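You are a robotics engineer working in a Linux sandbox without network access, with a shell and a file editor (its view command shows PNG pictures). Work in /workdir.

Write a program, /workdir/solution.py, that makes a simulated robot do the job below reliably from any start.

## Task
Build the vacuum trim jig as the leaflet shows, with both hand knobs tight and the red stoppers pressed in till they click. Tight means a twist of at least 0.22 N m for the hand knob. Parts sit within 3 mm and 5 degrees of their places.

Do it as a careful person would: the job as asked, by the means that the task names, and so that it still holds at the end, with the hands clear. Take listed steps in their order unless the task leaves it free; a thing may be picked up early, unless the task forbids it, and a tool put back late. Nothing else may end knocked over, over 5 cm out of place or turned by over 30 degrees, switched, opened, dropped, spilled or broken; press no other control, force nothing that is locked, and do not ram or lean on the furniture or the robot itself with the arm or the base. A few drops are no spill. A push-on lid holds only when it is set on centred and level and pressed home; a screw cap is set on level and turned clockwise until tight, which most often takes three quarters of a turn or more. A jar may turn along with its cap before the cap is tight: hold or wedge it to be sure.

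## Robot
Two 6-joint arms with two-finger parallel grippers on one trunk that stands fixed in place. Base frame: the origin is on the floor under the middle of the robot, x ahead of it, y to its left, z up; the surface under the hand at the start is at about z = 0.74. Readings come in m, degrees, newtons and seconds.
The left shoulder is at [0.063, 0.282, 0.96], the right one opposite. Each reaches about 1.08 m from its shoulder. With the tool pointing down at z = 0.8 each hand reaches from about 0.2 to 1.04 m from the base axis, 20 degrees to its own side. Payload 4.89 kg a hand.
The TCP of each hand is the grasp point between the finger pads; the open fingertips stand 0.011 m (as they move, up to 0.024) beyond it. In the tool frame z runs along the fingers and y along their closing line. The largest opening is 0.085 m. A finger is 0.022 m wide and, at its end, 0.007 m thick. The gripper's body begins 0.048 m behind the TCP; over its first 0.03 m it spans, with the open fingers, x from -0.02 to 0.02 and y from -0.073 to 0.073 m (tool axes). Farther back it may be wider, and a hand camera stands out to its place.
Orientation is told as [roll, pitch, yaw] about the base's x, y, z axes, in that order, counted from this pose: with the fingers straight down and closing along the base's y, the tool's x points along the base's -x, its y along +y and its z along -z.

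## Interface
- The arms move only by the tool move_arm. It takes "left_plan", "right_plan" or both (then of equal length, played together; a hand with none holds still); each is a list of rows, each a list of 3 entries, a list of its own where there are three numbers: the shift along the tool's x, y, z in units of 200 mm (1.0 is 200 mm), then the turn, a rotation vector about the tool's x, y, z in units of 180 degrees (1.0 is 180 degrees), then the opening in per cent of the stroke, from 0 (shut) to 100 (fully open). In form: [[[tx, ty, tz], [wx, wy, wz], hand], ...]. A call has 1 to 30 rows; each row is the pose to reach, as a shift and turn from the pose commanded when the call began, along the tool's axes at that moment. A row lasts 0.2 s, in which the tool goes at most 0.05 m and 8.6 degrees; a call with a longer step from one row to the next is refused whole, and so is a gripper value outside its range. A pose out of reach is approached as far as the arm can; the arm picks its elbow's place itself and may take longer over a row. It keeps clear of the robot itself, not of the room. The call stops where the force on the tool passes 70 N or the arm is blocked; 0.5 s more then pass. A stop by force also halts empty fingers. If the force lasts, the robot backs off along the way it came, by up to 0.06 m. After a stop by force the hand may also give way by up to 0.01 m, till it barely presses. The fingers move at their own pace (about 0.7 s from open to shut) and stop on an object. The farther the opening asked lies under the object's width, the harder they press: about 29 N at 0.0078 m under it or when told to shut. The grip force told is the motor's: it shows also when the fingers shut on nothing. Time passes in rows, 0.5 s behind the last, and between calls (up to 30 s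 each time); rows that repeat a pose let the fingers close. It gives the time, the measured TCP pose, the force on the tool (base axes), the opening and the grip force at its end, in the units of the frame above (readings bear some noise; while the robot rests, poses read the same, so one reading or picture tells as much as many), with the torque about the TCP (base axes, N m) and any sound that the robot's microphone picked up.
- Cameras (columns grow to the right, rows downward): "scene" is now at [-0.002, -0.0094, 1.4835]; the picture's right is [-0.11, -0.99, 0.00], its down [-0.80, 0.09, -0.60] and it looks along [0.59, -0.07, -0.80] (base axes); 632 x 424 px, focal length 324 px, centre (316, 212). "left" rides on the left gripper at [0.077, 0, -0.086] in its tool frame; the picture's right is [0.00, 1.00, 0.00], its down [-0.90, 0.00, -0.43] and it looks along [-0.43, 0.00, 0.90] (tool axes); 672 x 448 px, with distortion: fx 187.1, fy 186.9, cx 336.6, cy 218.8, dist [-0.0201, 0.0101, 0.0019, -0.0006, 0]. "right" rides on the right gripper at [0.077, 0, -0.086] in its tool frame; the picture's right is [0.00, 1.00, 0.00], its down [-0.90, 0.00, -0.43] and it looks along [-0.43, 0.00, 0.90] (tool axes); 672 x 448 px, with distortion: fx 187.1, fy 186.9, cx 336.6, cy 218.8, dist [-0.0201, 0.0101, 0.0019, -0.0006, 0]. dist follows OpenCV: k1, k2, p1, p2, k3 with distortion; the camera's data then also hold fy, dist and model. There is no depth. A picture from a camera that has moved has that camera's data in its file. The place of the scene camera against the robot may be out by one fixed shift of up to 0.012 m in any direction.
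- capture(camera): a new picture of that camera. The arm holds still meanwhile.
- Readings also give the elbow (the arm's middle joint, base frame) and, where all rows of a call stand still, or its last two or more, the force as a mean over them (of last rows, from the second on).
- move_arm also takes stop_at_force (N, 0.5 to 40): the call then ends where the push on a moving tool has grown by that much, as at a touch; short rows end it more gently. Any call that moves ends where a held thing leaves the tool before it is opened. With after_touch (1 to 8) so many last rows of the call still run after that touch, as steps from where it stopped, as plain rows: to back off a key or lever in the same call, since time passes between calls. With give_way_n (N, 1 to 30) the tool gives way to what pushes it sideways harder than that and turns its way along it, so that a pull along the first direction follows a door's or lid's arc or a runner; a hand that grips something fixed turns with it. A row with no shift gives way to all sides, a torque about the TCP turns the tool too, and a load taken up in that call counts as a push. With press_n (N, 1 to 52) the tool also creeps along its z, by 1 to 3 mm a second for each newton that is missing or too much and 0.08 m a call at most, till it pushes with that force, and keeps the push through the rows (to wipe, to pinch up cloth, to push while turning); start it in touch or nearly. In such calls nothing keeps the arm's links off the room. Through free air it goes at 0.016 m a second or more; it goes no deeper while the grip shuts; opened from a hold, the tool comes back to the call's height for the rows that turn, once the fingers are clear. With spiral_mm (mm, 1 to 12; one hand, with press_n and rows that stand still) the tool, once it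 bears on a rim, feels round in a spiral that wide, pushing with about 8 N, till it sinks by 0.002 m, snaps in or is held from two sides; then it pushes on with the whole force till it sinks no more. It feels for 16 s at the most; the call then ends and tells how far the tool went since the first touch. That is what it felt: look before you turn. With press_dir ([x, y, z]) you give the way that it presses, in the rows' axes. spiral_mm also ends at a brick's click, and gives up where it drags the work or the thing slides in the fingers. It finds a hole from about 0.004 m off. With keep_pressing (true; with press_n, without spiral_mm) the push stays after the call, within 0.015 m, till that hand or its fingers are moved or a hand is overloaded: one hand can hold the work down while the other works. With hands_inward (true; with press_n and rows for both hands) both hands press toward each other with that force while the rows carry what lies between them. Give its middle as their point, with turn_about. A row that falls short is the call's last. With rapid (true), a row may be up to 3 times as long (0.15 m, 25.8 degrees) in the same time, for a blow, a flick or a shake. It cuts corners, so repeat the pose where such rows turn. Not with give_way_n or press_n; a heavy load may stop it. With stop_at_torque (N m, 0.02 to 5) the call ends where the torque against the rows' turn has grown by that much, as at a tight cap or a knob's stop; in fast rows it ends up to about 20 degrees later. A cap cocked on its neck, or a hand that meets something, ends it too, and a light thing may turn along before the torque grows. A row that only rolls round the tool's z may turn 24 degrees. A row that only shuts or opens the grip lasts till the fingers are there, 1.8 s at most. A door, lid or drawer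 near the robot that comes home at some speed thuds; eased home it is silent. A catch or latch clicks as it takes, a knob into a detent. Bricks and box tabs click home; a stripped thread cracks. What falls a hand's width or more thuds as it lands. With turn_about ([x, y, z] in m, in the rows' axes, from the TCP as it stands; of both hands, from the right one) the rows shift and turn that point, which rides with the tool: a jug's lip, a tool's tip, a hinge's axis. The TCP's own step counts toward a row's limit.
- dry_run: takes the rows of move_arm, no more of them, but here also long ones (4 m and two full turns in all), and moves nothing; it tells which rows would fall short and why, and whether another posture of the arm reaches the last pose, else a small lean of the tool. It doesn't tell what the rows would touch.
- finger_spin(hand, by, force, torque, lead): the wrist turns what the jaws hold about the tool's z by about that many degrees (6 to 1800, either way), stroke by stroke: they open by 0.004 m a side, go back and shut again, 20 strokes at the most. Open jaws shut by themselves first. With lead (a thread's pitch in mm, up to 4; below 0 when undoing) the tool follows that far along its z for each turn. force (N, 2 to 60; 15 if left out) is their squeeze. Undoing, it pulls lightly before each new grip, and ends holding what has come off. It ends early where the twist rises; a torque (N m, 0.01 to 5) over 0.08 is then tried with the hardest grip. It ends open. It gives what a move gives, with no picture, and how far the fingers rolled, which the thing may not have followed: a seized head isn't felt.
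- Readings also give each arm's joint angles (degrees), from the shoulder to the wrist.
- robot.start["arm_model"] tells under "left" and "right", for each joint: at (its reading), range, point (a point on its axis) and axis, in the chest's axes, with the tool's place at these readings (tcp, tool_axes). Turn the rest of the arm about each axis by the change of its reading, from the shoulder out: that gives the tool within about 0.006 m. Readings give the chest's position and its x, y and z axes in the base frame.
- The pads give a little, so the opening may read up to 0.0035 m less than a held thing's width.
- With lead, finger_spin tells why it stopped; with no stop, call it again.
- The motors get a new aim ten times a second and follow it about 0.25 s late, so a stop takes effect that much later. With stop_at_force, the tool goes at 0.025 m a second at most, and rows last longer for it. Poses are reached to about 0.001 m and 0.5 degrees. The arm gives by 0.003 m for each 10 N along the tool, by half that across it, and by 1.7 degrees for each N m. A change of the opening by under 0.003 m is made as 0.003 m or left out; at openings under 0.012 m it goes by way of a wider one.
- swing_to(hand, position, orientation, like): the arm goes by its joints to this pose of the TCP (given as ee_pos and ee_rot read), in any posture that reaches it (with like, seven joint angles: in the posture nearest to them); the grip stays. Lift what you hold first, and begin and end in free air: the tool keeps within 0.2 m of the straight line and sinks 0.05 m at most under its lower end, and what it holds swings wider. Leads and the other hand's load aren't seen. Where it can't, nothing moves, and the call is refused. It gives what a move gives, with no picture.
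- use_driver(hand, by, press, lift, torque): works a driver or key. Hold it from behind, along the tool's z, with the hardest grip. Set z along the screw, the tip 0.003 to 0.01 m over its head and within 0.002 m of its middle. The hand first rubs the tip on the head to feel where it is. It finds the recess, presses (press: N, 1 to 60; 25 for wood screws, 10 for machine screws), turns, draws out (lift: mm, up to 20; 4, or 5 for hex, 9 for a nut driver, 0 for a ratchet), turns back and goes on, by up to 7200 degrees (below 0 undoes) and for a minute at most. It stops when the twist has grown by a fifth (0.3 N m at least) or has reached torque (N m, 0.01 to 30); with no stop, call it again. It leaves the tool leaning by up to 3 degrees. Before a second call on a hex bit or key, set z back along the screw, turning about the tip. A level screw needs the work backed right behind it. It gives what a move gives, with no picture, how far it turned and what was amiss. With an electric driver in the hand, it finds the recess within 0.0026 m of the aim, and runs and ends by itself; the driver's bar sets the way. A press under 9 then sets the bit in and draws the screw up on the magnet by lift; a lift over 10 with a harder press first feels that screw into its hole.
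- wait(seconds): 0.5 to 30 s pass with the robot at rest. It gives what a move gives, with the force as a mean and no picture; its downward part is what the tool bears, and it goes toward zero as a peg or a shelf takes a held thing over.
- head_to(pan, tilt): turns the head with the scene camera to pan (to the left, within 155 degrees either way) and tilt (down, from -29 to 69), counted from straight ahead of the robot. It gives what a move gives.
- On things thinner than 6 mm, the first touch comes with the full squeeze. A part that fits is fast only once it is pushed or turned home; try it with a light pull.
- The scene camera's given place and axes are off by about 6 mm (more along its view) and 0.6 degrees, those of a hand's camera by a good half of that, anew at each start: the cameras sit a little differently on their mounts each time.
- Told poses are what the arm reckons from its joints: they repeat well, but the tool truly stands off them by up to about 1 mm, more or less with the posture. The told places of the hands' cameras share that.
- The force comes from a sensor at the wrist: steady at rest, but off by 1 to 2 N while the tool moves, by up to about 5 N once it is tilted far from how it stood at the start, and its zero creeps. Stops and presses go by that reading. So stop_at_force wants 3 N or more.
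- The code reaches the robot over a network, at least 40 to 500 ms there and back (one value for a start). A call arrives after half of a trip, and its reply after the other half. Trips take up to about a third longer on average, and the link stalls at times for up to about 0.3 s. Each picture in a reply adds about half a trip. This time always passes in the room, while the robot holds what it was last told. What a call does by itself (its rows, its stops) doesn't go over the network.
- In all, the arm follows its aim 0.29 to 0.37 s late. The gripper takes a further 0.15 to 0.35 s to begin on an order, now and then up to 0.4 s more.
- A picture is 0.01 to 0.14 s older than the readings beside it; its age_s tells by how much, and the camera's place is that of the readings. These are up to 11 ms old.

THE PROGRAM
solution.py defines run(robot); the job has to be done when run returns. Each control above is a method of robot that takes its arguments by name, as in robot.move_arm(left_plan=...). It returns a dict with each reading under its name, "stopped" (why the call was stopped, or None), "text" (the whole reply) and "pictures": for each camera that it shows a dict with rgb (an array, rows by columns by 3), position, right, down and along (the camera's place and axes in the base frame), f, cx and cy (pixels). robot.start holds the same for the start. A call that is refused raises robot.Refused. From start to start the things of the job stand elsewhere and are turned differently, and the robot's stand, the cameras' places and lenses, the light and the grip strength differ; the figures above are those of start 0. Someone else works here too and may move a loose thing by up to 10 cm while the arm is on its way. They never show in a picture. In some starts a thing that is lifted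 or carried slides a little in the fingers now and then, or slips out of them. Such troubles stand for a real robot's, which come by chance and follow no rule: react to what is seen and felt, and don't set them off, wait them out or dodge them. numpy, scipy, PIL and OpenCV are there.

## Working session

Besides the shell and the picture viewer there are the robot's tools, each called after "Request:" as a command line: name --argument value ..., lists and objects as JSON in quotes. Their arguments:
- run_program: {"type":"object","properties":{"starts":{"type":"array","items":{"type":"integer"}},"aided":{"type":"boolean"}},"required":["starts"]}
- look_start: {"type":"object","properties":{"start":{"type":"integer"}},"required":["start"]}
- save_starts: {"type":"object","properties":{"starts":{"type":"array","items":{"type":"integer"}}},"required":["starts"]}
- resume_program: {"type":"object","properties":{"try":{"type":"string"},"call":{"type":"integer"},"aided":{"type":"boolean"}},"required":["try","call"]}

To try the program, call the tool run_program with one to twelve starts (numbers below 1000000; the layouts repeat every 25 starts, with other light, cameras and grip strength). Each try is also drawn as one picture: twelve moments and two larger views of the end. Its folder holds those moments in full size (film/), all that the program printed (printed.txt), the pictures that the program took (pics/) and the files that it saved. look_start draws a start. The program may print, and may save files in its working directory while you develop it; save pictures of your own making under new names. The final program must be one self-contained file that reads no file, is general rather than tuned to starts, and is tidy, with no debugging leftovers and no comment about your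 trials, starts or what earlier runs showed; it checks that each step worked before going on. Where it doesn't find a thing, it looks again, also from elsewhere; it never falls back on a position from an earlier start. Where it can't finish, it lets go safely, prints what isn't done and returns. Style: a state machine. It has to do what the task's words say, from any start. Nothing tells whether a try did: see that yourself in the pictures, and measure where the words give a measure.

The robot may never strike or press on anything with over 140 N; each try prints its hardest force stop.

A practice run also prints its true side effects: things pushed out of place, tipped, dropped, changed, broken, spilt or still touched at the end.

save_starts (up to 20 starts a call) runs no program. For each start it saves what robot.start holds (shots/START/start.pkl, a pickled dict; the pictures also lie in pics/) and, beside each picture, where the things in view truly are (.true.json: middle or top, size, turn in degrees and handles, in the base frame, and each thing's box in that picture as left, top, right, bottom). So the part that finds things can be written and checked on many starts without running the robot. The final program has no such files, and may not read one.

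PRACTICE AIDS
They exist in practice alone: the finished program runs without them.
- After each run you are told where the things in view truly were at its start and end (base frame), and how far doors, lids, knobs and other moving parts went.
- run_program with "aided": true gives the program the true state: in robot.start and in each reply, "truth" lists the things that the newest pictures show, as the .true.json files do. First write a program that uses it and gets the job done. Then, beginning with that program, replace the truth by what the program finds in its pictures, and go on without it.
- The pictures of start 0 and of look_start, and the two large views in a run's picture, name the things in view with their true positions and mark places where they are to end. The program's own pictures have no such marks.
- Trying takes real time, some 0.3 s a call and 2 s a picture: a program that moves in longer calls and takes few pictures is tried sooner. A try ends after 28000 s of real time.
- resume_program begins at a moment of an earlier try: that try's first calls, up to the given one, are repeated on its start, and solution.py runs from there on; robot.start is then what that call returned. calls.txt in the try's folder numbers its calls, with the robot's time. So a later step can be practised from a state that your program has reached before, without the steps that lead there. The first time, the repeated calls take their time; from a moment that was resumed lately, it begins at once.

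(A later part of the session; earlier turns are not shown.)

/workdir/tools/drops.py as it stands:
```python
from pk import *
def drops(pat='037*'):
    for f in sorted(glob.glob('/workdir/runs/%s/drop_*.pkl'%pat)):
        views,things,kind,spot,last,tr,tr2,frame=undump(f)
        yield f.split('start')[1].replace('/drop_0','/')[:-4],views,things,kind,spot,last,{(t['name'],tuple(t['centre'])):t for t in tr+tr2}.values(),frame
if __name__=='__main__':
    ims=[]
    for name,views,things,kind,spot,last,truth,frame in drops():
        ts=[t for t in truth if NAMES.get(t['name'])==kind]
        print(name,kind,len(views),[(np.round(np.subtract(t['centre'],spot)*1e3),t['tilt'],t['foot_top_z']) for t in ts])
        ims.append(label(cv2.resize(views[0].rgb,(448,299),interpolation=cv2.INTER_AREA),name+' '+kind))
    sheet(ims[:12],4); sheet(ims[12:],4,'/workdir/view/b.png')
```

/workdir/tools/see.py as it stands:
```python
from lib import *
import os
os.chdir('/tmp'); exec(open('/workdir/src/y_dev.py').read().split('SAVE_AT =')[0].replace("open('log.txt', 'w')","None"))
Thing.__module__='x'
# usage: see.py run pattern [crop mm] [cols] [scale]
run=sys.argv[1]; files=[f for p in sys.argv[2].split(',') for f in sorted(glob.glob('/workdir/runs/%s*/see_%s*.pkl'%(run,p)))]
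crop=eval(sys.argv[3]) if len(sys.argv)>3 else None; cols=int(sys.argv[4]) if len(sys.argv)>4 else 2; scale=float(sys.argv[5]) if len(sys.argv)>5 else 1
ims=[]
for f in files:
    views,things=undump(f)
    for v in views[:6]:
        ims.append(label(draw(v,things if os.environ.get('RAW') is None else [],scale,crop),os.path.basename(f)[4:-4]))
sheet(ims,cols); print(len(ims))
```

View /workdir/view/a.png

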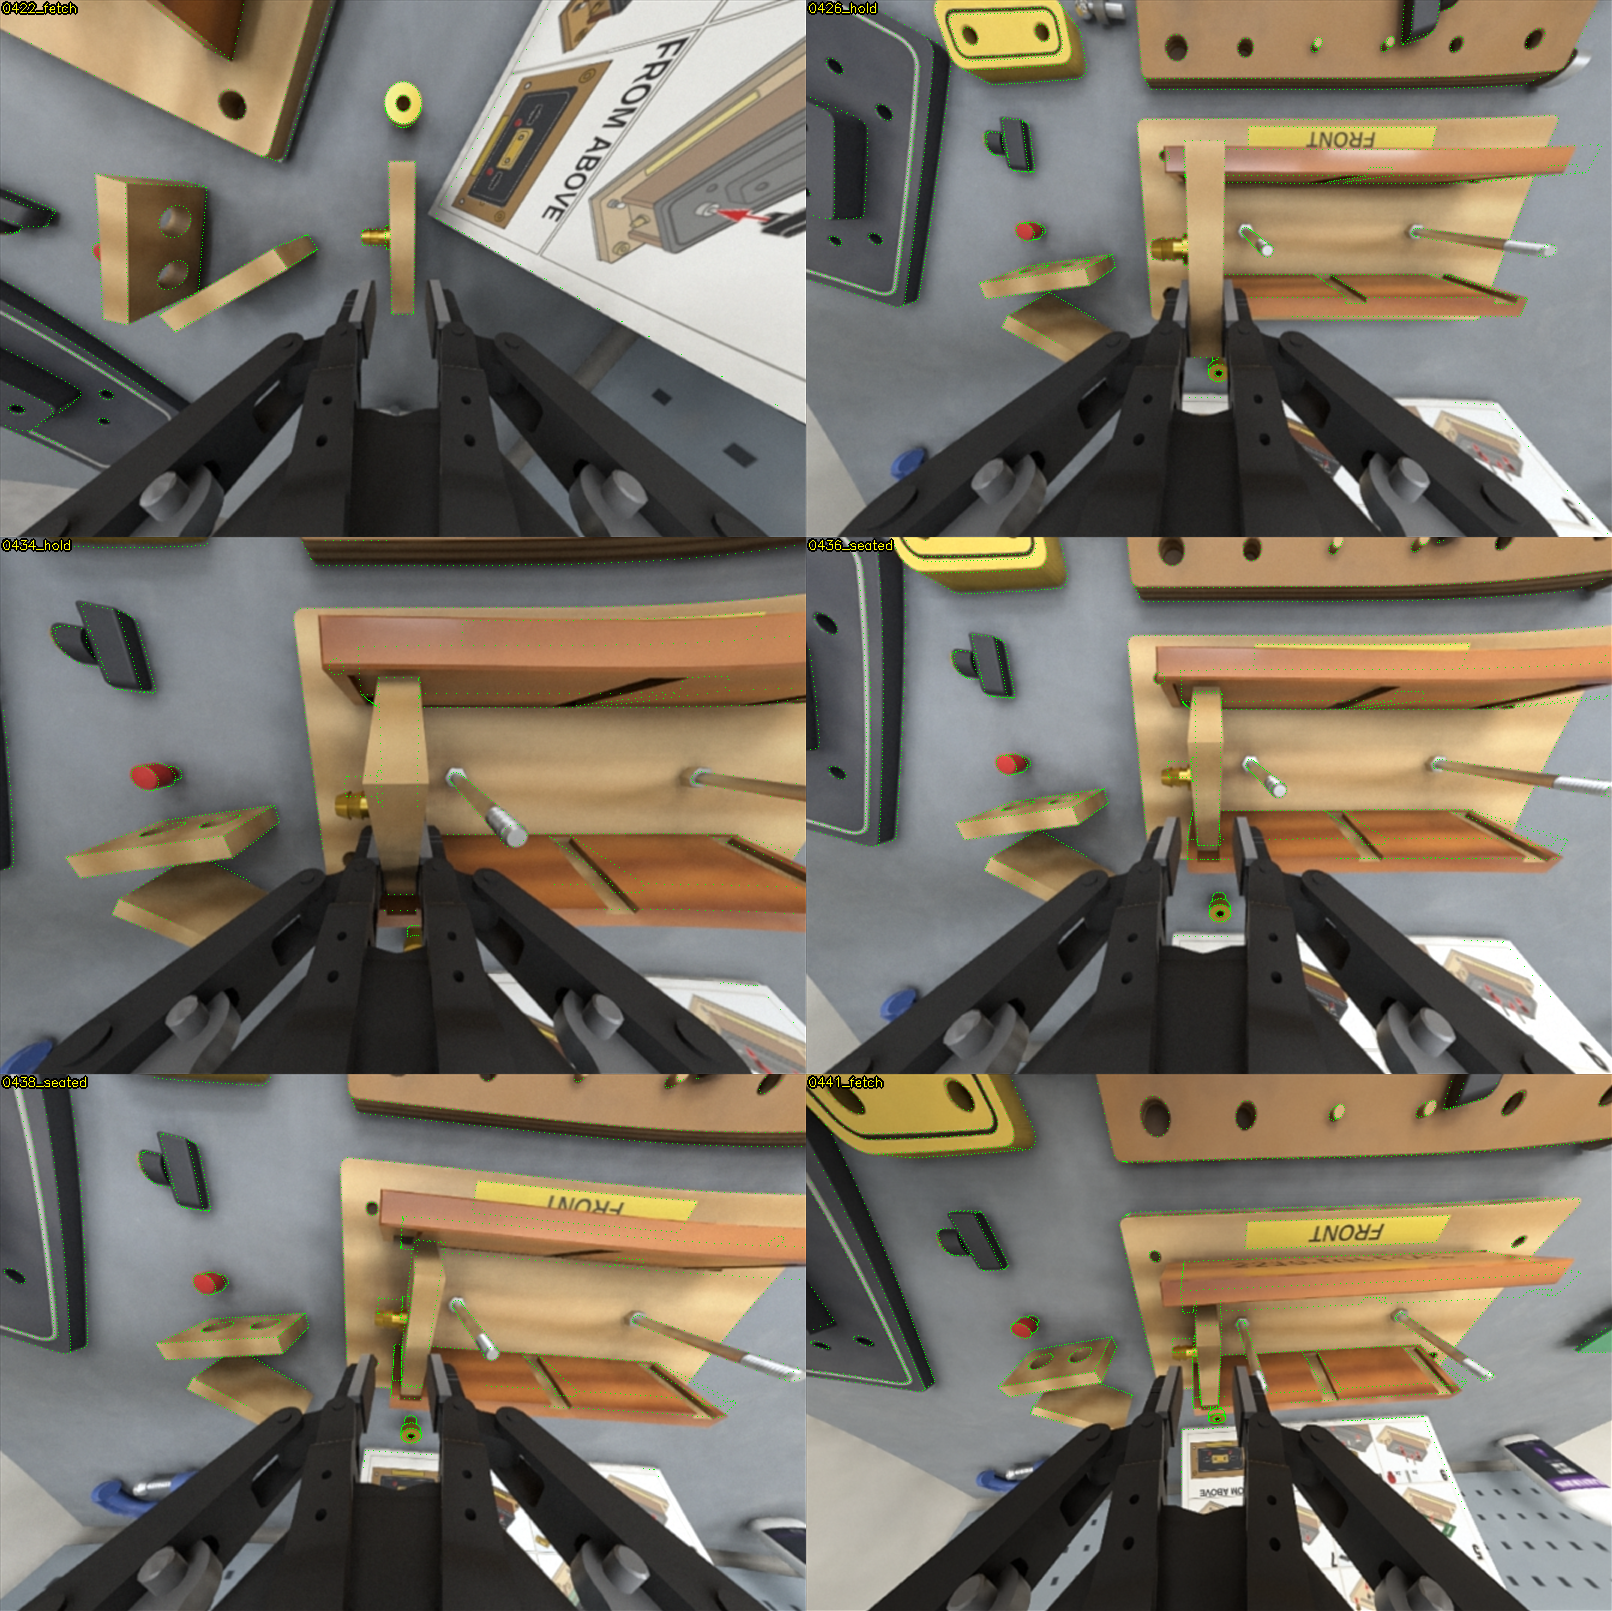

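```bash
cd /workdir/tools; export OMP_NUM_THREADS=1 OPENBLAS_NUM_THREADS=1; RAW=1 python see.py 039_start0 0080,0082,0098,0132 None 2 1.2
```

```text
   0.0 began Sat Dec 26 17:09:06 2026
6
```

View /workdir/view/a.png

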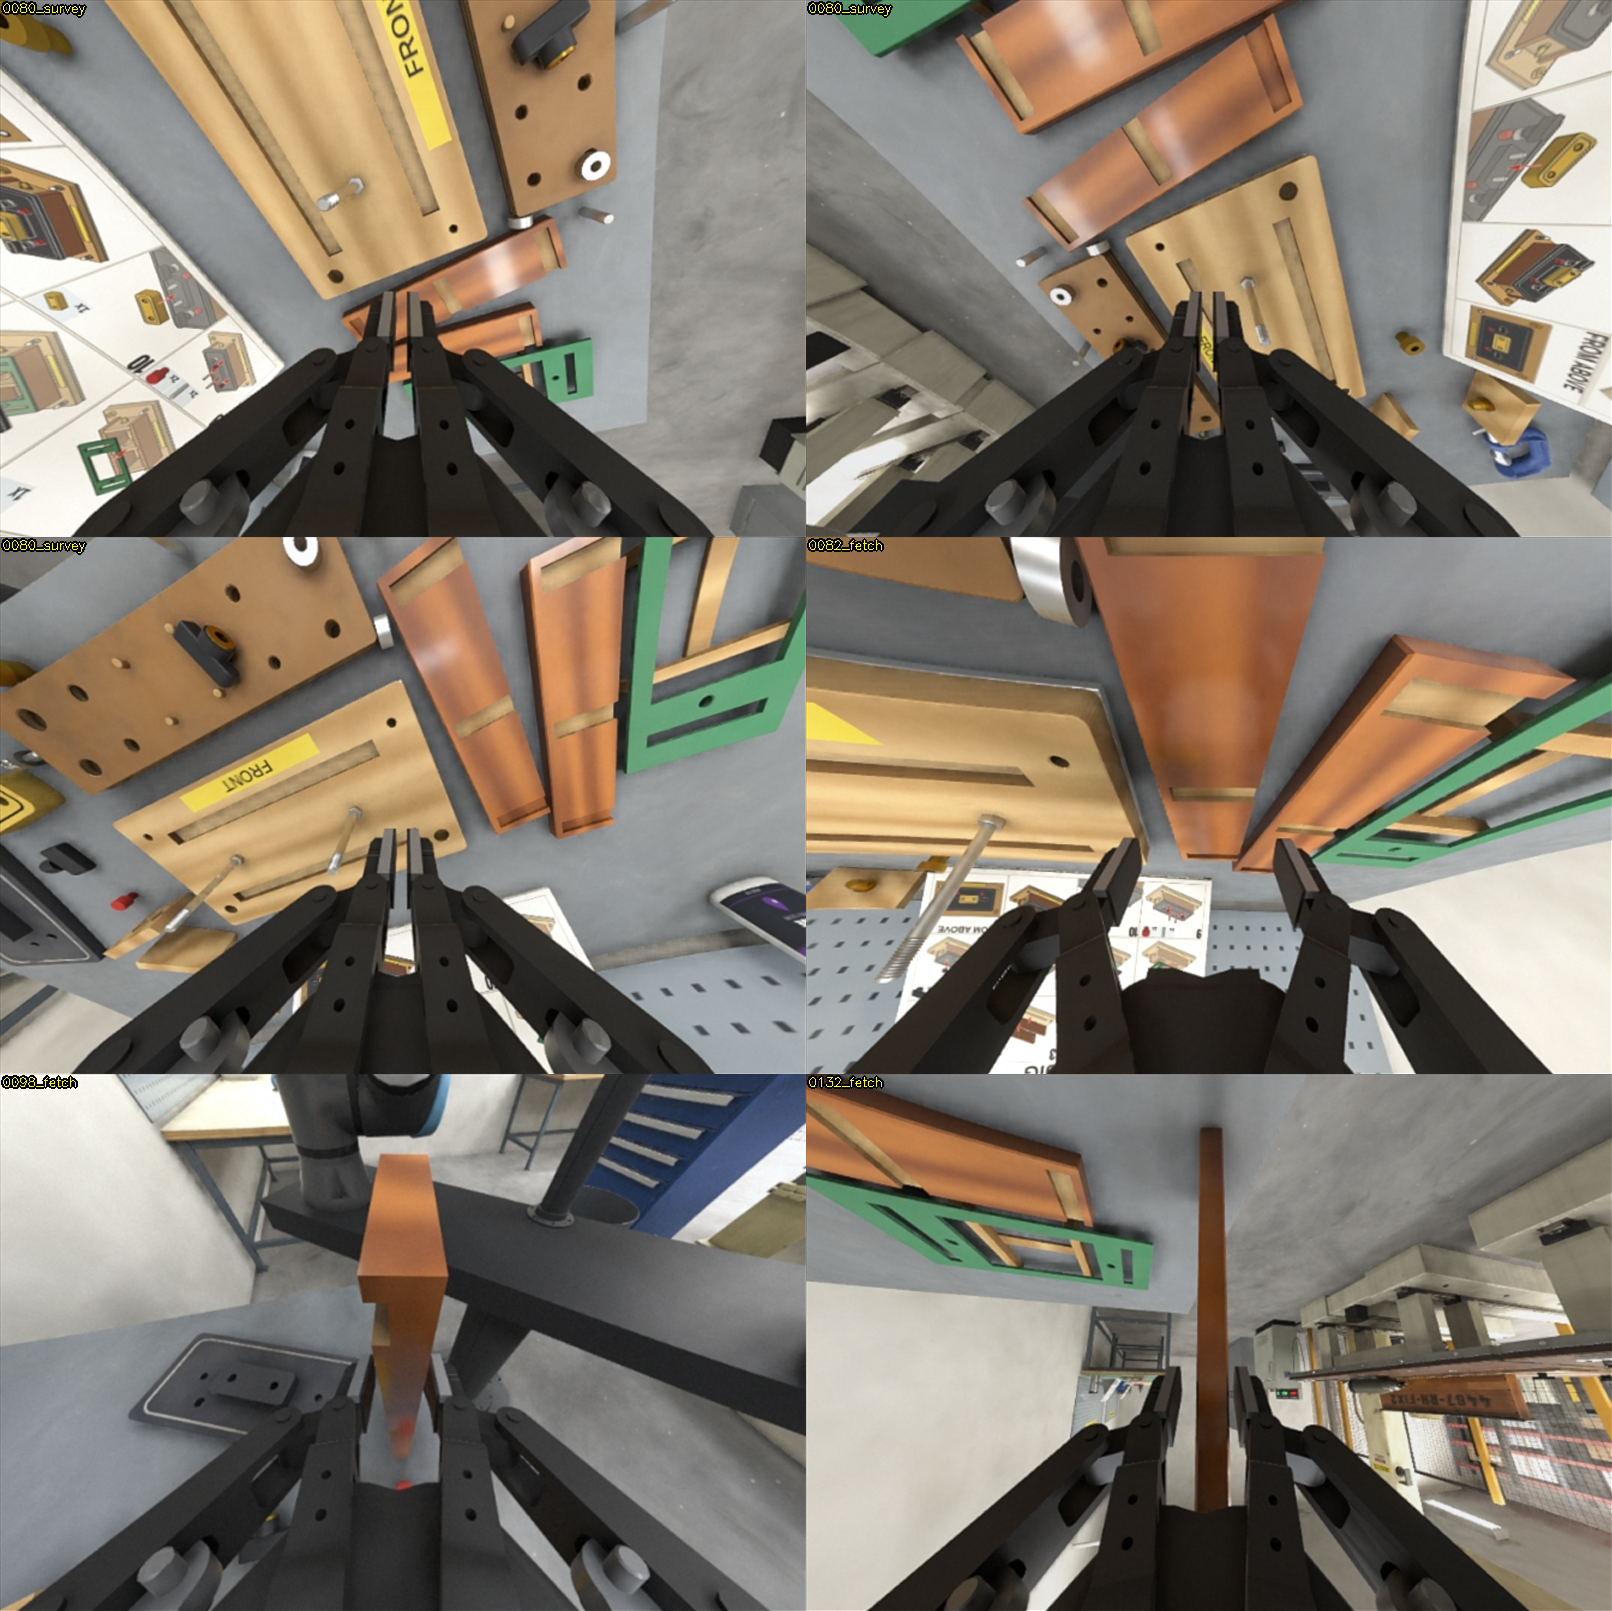

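```bash
cd /workdir/tools; export OMP_NUM_THREADS=1 OPENBLAS_NUM_THREADS=1; grep -vE "play|route|settle|over |entered|home |held |hold |base seen|host|== (choose|plan|carry|insert|withdraw|release|search|aim)" ../runs/039_start14/log.txt | cut -c1-150 | sed -n 24,125p; ls ../runs/039_start14/see_*seated*
```

```text
  92.7 found ball [ 101.21 -253.34   20.12] tilt 0
  92.7 found ball [-175.3  -140.6    24.96] tilt 0
  92.7 found dowel [-234.91 -173.98   16.99] tilt 0
  92.7 found dowel [ 113.6  -239.59    4.77] tilt 90
  92.7 missing []
  92.7 plan long wall left cost 0.4 tilts 0 0 w 0.016 seat [  0. -52.  17.] drop 0.002
  92.7 == fetch call 66 real 277 cpu 62 mem 651 long wall
 129.6 fetch long wall moved 0.1 0.1 edges 0.85 colour 0.97 len 175
 134.0 gripped 16.0 for 16.0 28.3
 138.7 FORCED DROP long wall 6
 138.7 UPSET forced drop
 138.7 SETBACK 1 forced drop
 138.7 LOST long wall
 142.5 search [-196.04  -24.5    15.01]
 151.8 LOST ball
 151.8 found long wall [-219.41  -21.68   32.04] tilt 0
 151.8 missing []
 151.8 plan long wall left cost 0.4 tilts 0 0 w 0.016 seat [  0. -52.  17.] drop 0.002
 151.8 == fetch call 80 real 363 cpu 68 mem 651 long wall
 161.2 fetch long wall moved 0.2 0.1 edges 0.87 colour 0.98 len 186
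 166.1 gripped 16.0 for 16.0 28.2
 178.7 height 1.9
 180.8 == verify call 94 real 402 cpu 68 mem 651 long wall
 180.8 SEATED long wall [0.4  0.34 0.65] [-0.06  0.2  -0.06] level [0.16 0.51 0.08] edges 0.79 colour 0.97
 180.8 plan long wall right cost 0.4 tilts 0 0 w 0.016 seat [ 0. 52. 17.] drop 0.002
 180.8 == fetch call 95 real 403 cpu 68 mem 651 long wall
 190.4 fetch long wall moved 0.2 0.1 edges 0.87 colour 0.97 len 174
 194.6 gripped 16.0 for 16.0 27.7
 200.1 FORCED DROP long wall 8
 200.1 UPSET forced drop
 200.1 SETBACK 1 forced drop
 200.1 LOST long wall
 203.5 search [-181.48  -11.65   15.01]
 212.2 found long wall [-257.53  -30.2    15.2 ] tilt 89
 212.2 missing []
 212.2 plan long wall left cost 13.8 tilts 53 40 w 0.063 seat ASIDE 90 drop 0.002
 212.2 == fetch call 109 real 468 cpu 78 mem 651 long wall
 229.7 fetch long wall moved 0.3 0.1 edges 0.63 colour 0.90 len 106
 234.9 gripped 63.2 for 63.0 27.5
 234.9 == set_aside call 114 real 511 cpu 78 mem 651 long wall
 234.9 SETBACK 2 the long wall had to be put down too often
 242.3 aside long wall foot -0.7 [ 2.3  0.7 -1.9]
 244.5 search [-419.81  155.51   15.01]
 260.6 missing []
 260.6 plan long wall left cost 2.8 tilts 50 40 w 0.016 seat [ 0. 52. 17.] drop 0.002
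 260.6 == fetch call 125 real 571 cpu 79 mem 651 long wall
 264.5 fetch long wall moved 4.7 4.4 edges 0.77 colour 0.95 len 175
 269.1 gripped 16.0 for 16.0 27.7
 286.9 RETRY long wall
 298.4 height 1.2
 300.5 == verify call 150 real 664 cpu 79 mem 651 long wall
 300.5 SEATED long wall [0.12 0.27 0.01] [-0.15  0.22  0.23] level [ 0.16  0.5  -0.01] edges 0.75 colour 1.00
 300.5 plan hose wall right cost 0.8 tilts 10 10 w 0.015 seat [115.   0.  25.] drop 0.0
 300.5 == fetch call 151 real 666 cpu 79 mem 651 hose wall
 308.9 fetch hose wall moved 0.7 0.2 edges 0.78 colour 0.99 len 106
 313.5 gripped 15.2 for 15.0 27.6
 317.9 FORCED DROP hose wall 5
 317.9 UPSET forced drop
 317.9 SETBACK 1 forced drop
 317.9 LOST hose wall
 321.7 search [142.6   -5.67  40.  ]
 329.8 found hose wall [306.76 -23.32  18.51] tilt 88
 329.8 missing []
 329.8 plan hose wall left cost 17.1 tilts 30 60 w 0.055 seat ASIDE 90 drop 0.0
 329.8 == fetch call 165 real 731 cpu 90 mem 651 hose wall
 350.6 fetch hose wall moved 0.8 0.2 edges 0.60 colour 1.00 len 185
 355.8 gripped 55.2 for 55.0 28.1
 355.8 == set_aside call 170 real 772 cpu 90 mem 651 hose wall
 355.8 SETBACK 2 the hose wall had to be put down too often
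 365.2 aside hose wall foot -0.4 [-2.6 -0.2 -2.5]
 367.0 search [-280.49   -5.4    15.01]
 381.1 missing []
 381.1 plan hose wall left cost 3.1 tilts 50 40 w 0.015 seat [115.   0.  25.] drop 0.0
 381.1 == fetch call 180 real 830 cpu 91 mem 651 hose wall
 384.5 fetch hose wall moved 0.2 0.7 edges 0.69 colour 1.00 len 70
 389.1 gripped 14.7 for 15.0 28.5
 404.9 RETRY hose wall
 414.0 height 56.7
 414.0 RETRY hose wall
 424.8 RETRY hose wall
 435.1 RETRY hose wall
 443.1 height 55.7
 443.1 RETRY hose wall
 456.8 height 55.2
 456.8 RETRY hose wall
 468.6 height 51.2
 471.6 == verify call 246 real 1055 cpu 92 mem 651 hose wall
 471.6 SEATED hose wall [-1.07 -0.29  0.25] [-0.12  0.22  1.75] level [0.33 0.08 0.01] edges 0.36 colour 0.84
 473.7 SEATED hose wall [0.79 0.79 0.5 ] [ 0.35 -0.41 -1.52] level [0.11 0.33 0.02] edges 0.39 colour 0.92
 473.7 SETBACK 3 the hose wall does not sit in its seat
 473.7 plan hose wall right cost 0.8 tilts 8 10 w 0.015 seat [115.   0.  25.] drop 0.0
 473.7 == fetch call 249 real 1061 cpu 93 mem 651 hose wall
 482.7 fetch hose wall moved 0.3 1.4 edges 0.36 colour 0.88 len 97
 482.7 SETBACK 4 the hose wall is not where it was
 482.7 LOST hose wall
 482.7 search [124.84   2.6   40.  ]
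 492.3 missing ['hose wall']
 492.3 SETBACK 7 no hose wall was found
 492.3 == survey call 258 real 1098 cpu 97 mem 651 hose wall
 564.2 LOST dowel
 564.2 missing ['hose wall']
 564.2 search [-212.   -145.     15.01]
../runs/039_start14/see_0095_seated.pkl
../runs/039_start14/see_0151_seated.pkl
../runs/039_start14/see_0247_seated.pkl
../runs/039_start14/see_0249_seated.pkl
```

```bash
cd /workdir/tools; export OMP_NUM_THREADS=1 OPENBLAS_NUM_THREADS=1; ls ../runs/039_start14/see_0[12]*hold*| tr '\n' ' '; python see.py 039_start14 0151_s,0186,0245,0247,0249,0251 None 2 1.0; sed -n '/ 393.*== aim/,/473.7/p' ../runs/039_start14/log.txt | grep -vE "settle|route" | cut -c1-170 | tail -42
```

```text
../runs/039_start14/see_0116_hold.pkl ../runs/039_start14/see_0131_hold.pkl ../runs/039_start14/see_0141_hold.pkl ../runs/039_start14/see_0149_hold.pkl ../runs/039_start14/see_0172_hold.pkl ../runs/039_start14/see_0186_hold.pkl ../runs/039_start14/see_0195_hold.pkl ../runs/039_start14/see_0201_hold.pkl ../runs/039_start14/see_0203_hold.pkl ../runs/039_start14/see_0211_hold.pkl ../runs/039_start14/see_0219_hold.pkl ../runs/039_start14/see_0224_hold.pkl ../runs/039_start14/see_0226_hold.pkl ../runs/039_start14/see_0235_hold.pkl ../runs/039_start14/see_0237_hold.pkl ../runs/039_start14/see_0245_hold.pkl    0.0 began Sat Dec 26 17:10:44 2026
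5
```

View /workdir/view/a.png

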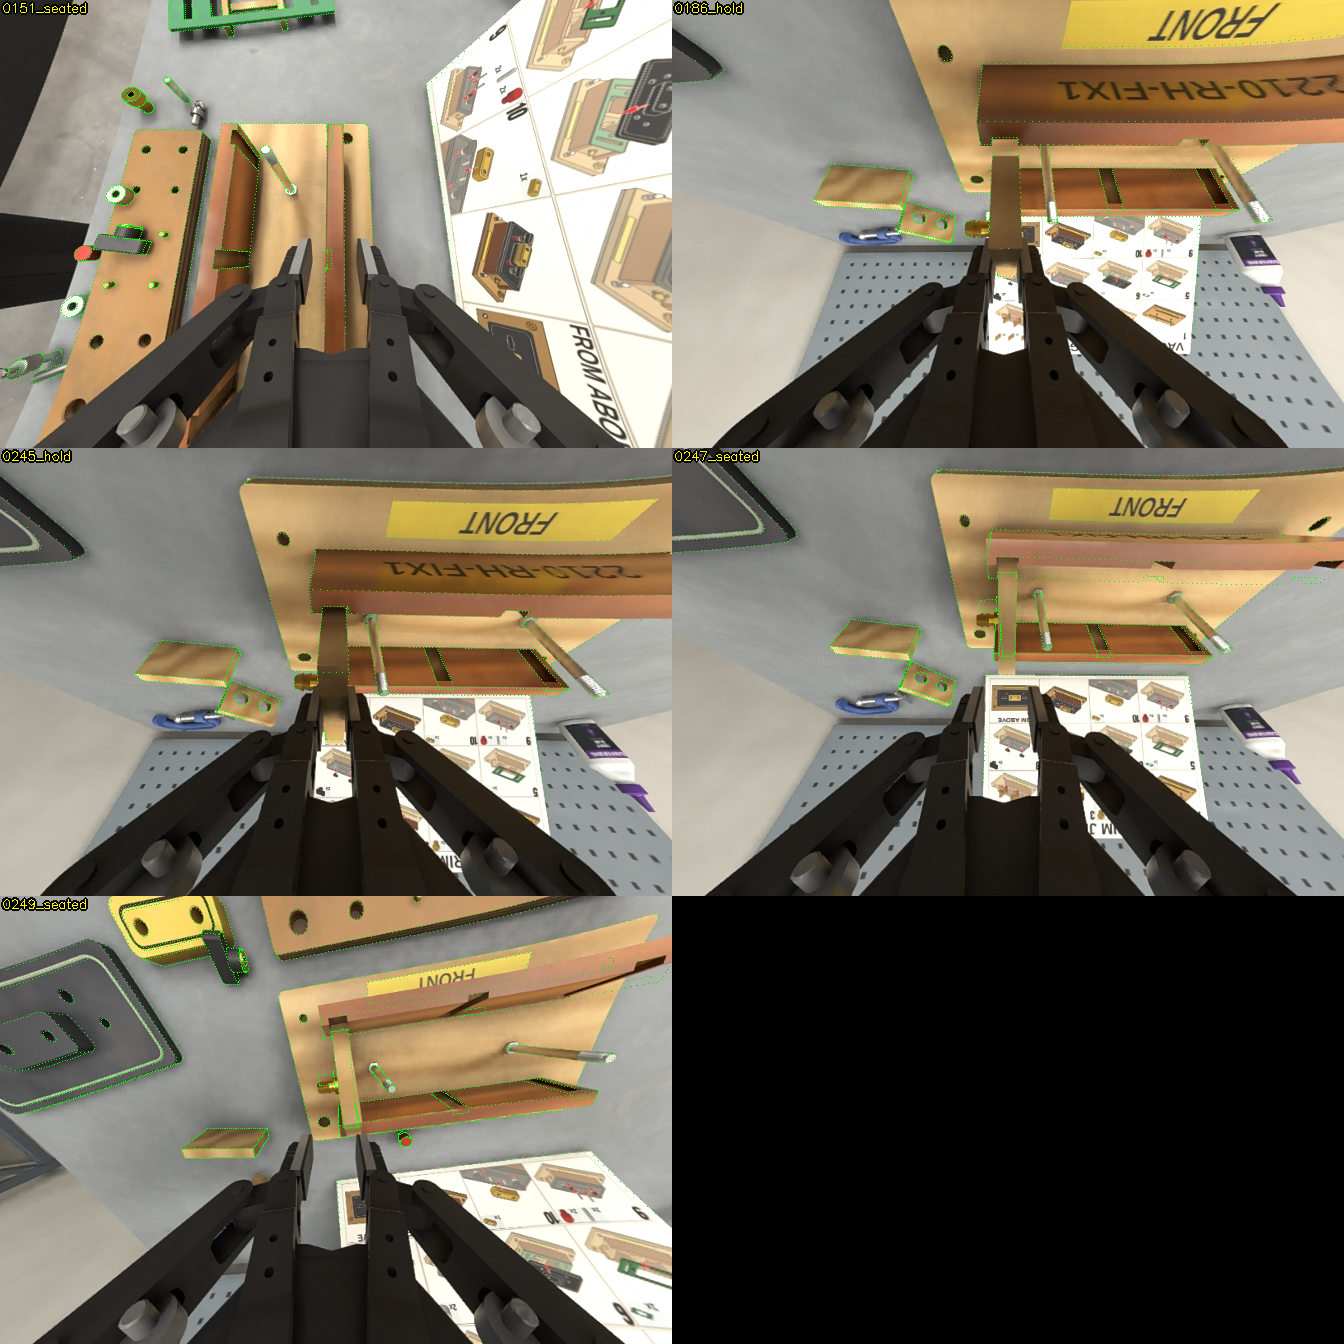

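```bash
cd /workdir; cat tools/ed.py; cat src/f_find.py; cat tools/t_fall.py tools/t_fetch.py
```

```text
def sub(f,a,b,n=1):
    f=f if f.startswith('/') else '/workdir/src/'+f
    s=open(f).read(); assert s.count(a)>=1,(f,a); assert n==0 or s.count(a)==1,('many',f,a); open(f,'w').write(s.replace(a,b))
def between(f,a,b,new):
    f='/workdir/src/'+f; s=open(f).read(); i=s.index(a); j=len(s) if b is None else s.index(b,i); open(f,'w').write(s[:i]+new+s[j:])


# ---------------------------------------------------------------- finding large parts

def grid(frame, xs, ys, z):
    return apply(frame, np.stack([*np.meshgrid(xs, ys), np.full((len(ys), len(xs)), z)], -1))


class Region:
    """A rectangle of the bench, in the frame of a pose on its top."""

    def __init__(self, frame, x_range, y_range):
        self.frame, self.x_range, self.y_range = frame, x_range, y_range

    def widened(self, margin):
        return Region(self.frame, *(np.add(bounds, (-margin, margin)) for bounds in (self.x_range, self.y_range)))

    def holds(self, point):
        x, y, _ = apply(inverse(self.frame), point)
        return self.x_range[0] < x < self.x_range[1] and self.y_range[0] < y < self.y_range[1]

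    def points(self, pitch, z=0.0):
        return grid(self.frame, np.arange(*self.x_range, pitch), np.arange(*self.y_range, pitch), z)


def peaks(score, count, apart):
    """Rows and columns of the highest local maxima."""
    top = (score == ndimage.maximum_filter(score, 2 * apart + 1)) & (score > 0)
    return np.argwhere(top)[np.argsort(-score[top])[:count]]


def flat_candidates(views, kind, rest, level, region, count, others):
    """Poses where a part's face at a level over the bench shows alike in all views; rest is how it lies."""
    pitch, shape = 0.003, SHAPES[kind]
    edges, faces = apply(rest, shape.edges[:, :3]), apply(rest, shape.faces[:, :3])
    on_edge = np.abs(edges[:, 2] - level) < MM
    on_face = (np.abs(faces[:, 2] - level) < MM) & (shape.faces[:, 3:6] @ rest[2, :3] > 0.9) & shape.colours.astype(bool)
    names, counts = np.unique(shape.colours[on_face], return_counts=True)
    colour = names[counts.argmax()]
    on_face &= shape.colours == colour
    points = region.points(pitch, level)
    field, weights = np.zeros(points.shape, np.float32), np.zeros(points.shape[:2], np.float32)
    for view in views:
        steep = unit(view.eye - points)[..., 2]
        pixels = view.project(points)
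        weight = view.shows(pixels) * ramp(steep, 0.3, 1) ** 2
        image = view.sample(pixels)
        field += weight[..., None] * np.dstack([edge_field(image, 0.08), likeness(colour, image) - 0.7])
        weights += weight
    field /= weights[..., None] + 0.02
    half = int(np.linalg.norm(edges[on_edge, :2], axis=1).max() / pitch) + 3
    field = np.pad(field, ((half, half), (half, half), (0, 0)))
    best, best_yaw = np.full(weights.shape, -np.inf), np.zeros(weights.shape)
    for yaw in np.arange(0, 180, min(75 / half, 5)):
        R = turn('z', yaw)
        template = np.zeros((2 * half + 1, 2 * half + 1, 3), np.float32)
        column, row = np.rint((edges[on_edge] @ R.T)[:, :2] / pitch + half).astype(int).T
        along = (shape.edges[on_edge, 3:6] @ (R @ rest[:3, :3]).T)[:, :2]
        share = shape.edges[on_edge, 6:] / shape.edges[on_edge, 6].sum()
        np.add.at(template[..., :2], (row, column), doubled(along) * share)
        column, row = np.rint((faces[on_face] @ R.T)[:, :2] / pitch + half).astype(int).T
        np.add.at(template[..., 2], (row, column), 0.7 / on_face.sum())
        score = cv2.matchTemplate(field, cv2.GaussianBlur(template, (0, 0), 0.6), cv2.TM_CCORR)
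        best_yaw[score > best] = yaw
        best = np.maximum(best, score)
    for thing in others:
        best[thing.shape.hides(apply(inverse(thing.pose), points - (level - 0.01) * UP), np.array([0, 0, 1.0]))] = -1
    return [pose(points[row, column] - level * UP, region.frame[:3, :3] @ turn('z', best_yaw[row, column])) @ rest
            for row, column in peaks(best, count, 6)]


def nearest_views(views, thing, count):
    """The views that show most of a thing."""
    points = apply(thing.pose, thing.shape.edges[::4, :3])
    worth = [(view.sees(points) / np.linalg.norm(points - view.eye, axis=1) ** 2).sum() for view in views]
    return [views[k] for k in np.argsort(worth)[::-1][:count]]


def find_flat(views, kinds, rest, level, region, count, others):
    """Rated guesses at parts of one outline, of any of these kinds and turned either way, the best first."""
    guesses = []
    for T in flat_candidates(views, kinds[0], rest, level, region, count, others):
        first = Thing(kinds[0], T)
        mine = nearest_views(views, first, 6)
        refine(mine, [first], FLAT, (4, 2.5, 1.8), others)
        for kind in kinds:
            for flip in (0, 180):
                thing = Thing(kind, twisted(first.pose, np.r_[0, 0, 0, 0, 0, np.radians(flip)], first.middle))
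                refine(mine, [thing], FLAT, (1.8, 1.4), others)
                guesses.append((Rating(mine, thing, others), thing))
    return sorted(guesses, key=lambda guess: -guess[0].evidence)


LARGE = ((['rack'], 0, 19), (['long wall'], 0, 63), (['nest'], 0, 12), (['gasket'], 14, 18), (['crown'], 0, 22),
         (['plain wall', 'baffle', 'hose wall'], 0, 55))    # kinds of one outline, height of their foot and of their top face


def find_large(views, wanted, known, region):
    """The wanted large parts, a kind for each, as far as the views show them."""
    found = []
    for kinds, foot, level in LARGE:
        mine = [kind for kind in wanted if kind in kinds]
        places = []
        for rating, thing in find_flat(views, sorted(set(mine)), pose((0, 0, foot * MM)), level * MM, region,
                                       len(mine) + 2, known + found) if mine else ():
            if rating.borne_out:
                place = next((p for p in places if any(t.touches(thing.middle, 0.004) or gap(t.pose, thing.pose)[0] < 0.012
                                                       for _, t in p.values())), None)
                if place is None:
                    places.append(place := {})
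                place.setdefault(thing.kind, (rating.evidence + 1e4, thing))
        worth = np.array([[place.get(kind, [0])[0] for kind in mine] for place in places]).reshape(len(places), len(mine))
        found += [places[row][mine[column]][1] for row, column in zip(*linear_sum_assignment(-worth)) if worth[row, column]]
    return found


def find_leaflet(view, bench):
    """The leaflet's stand behind the base, as the pose whose page is brightest against what lies round it."""
    rim = SHAPES['leaflet'].edges[::4, :3]
    page = SHAPES['leaflet'].edges[:, :3].mean(0)
    best = bench @ pose((0, 0.3, 0))
    for step, counts in ((0.02, (14, 6, 4)), (0.008, (4, 4, 3)), (0.003, (4, 4, 3))):
        poses = np.array([best @ flat_pose(x * step, y * step, 0, yaw * step * 250)
                          for x, y, yaw in product(*(range(-n, n + 1) for n in counts))])
        inside, outside = (np.einsum('hij,nj->hni', poses[:, :3, :3], page + (1 + k * (3 * step + 0.015)) * (rim - page))
                           + poses[:, None, :3, 3] for k in (-1, 1))
        within, without = view.project(inside), view.project(outside)
        whiter = likeness('white', view.sample(within)) - likeness('white', view.sample(without))
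        best = poses[(whiter * view.shows(within) * view.shows(without)).sum(1).argmax()]
    return Thing('leaflet', best)
from drops import *
ims=[]; prev=None; sel=sys.argv[1:]
for name,views,things,kind,spot,last,truth,frame in drops():
    s=name.split('/')[0]
    if s!=prev: prev=s; extra=[]; lost=[]; lastp={}
    if sel and not any(name.startswith(s) for s in sel): continue
    t0=time.time(); b=Bench.__new__(Bench); b.frame=frame; vs=views[:3]; lastp[kind]=last
    things=things+[e for e in extra if not any(t.kind==e.kind!='long wall' for t in things)]; lost.append(kind); reg=b.round_about(spot,0.18)
    for t in list(things):
        if t.kind not in('base','leaflet','rest') and reg.holds(t.middle) and has_gone(vs,t,[o for o in things if o is not t]):
            things.remove(t); lastp[t.kind]=t.pose
            if t in extra: extra.remove(t)
            if t.kind not in SMALL and t.kind not in lost[:-1]: lost.append(t.kind)
    F=find_fallen(vs,lost,things,reg,lastp); out=''
    for th in F:
        lost.remove(th.kind); extra.append(th); r=Rating(vs,th,things+[f for f in F if f is not th])
        ts=[t for t in truth if NAMES.get(t['name'])==th.kind]; t=min(ts,key=lambda t:np.linalg.norm(t['centre']-th.middle))
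        out+=' | %s %s t%.0f/%.0f y%.0f e%.2f c%.2f'%(th.kind,np.round((th.middle-t['centre'])*1e3),angle_between(th.pose[:3,2],UP),t['tilt'],wrap(yaw_of(th.pose)-t['yaw']),r.edges,r.colour)
    pickle.dump(([(t.kind,t.pose) for t in things],[(t.kind,t.pose) for t in F],frame),open('/workdir/view/fall_%s.pkl'%name.replace('/','_'),'wb'))
    print(name,kind,out,'LOST' if lost else '',lost or '','%.0fs'%(time.time()-t0),flush=True)
    ims.append(label(cv2.resize(draw(views[1],F,1),(448,299),interpolation=cv2.INTER_AREA),name+' '+kind))
sheet(ims,4,'/workdir/view/f%s.png'%(sel[0].split('/')[0] if sel else ''))
from pk import *
from collections import defaultdict
R=defaultdict(list)
rng=np.random.default_rng(0)
for run in ('036_start106','036_start109','036_start111','036_start115','035_start20'):
  for name,views,things in seen(run,'*fetch'):
    v=views[0]; part=min([t for t in things if t.kind not in ('base','rack','rest','leaflet')],key=lambda t:np.linalg.norm(t.middle-apply(v.tool,(0,0,0.06))))
    if part.kind not in SMALL: continue
    others=[t for t in things if t is not part]; w=v.discounting(others)
    th=Thing(part.kind,part.pose); refine([w],[th],NUDGED,NEAR,others); a=Rating([w],th,others); b=Rating([v],part,others)
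    es=[]
    for k in range(6):
        t2=Thing(part.kind,shifted(part.pose,turn('z',60*k)@(0.014,0,0))); refine([w],[t2],NUDGED,NEAR,others); es.append(Rating([w],t2,others).edges)
    R[part.kind].append((a.edges,b.edges,max(es),np.median(es),gap(th.pose,part.pose)[0]*1e3))
for k in sorted(R):
    a=np.array(R[k]); print(k,len(a),*[np.percentile(a[:,j],(0,50,100)) for j in range(5)],sep=' ')
```

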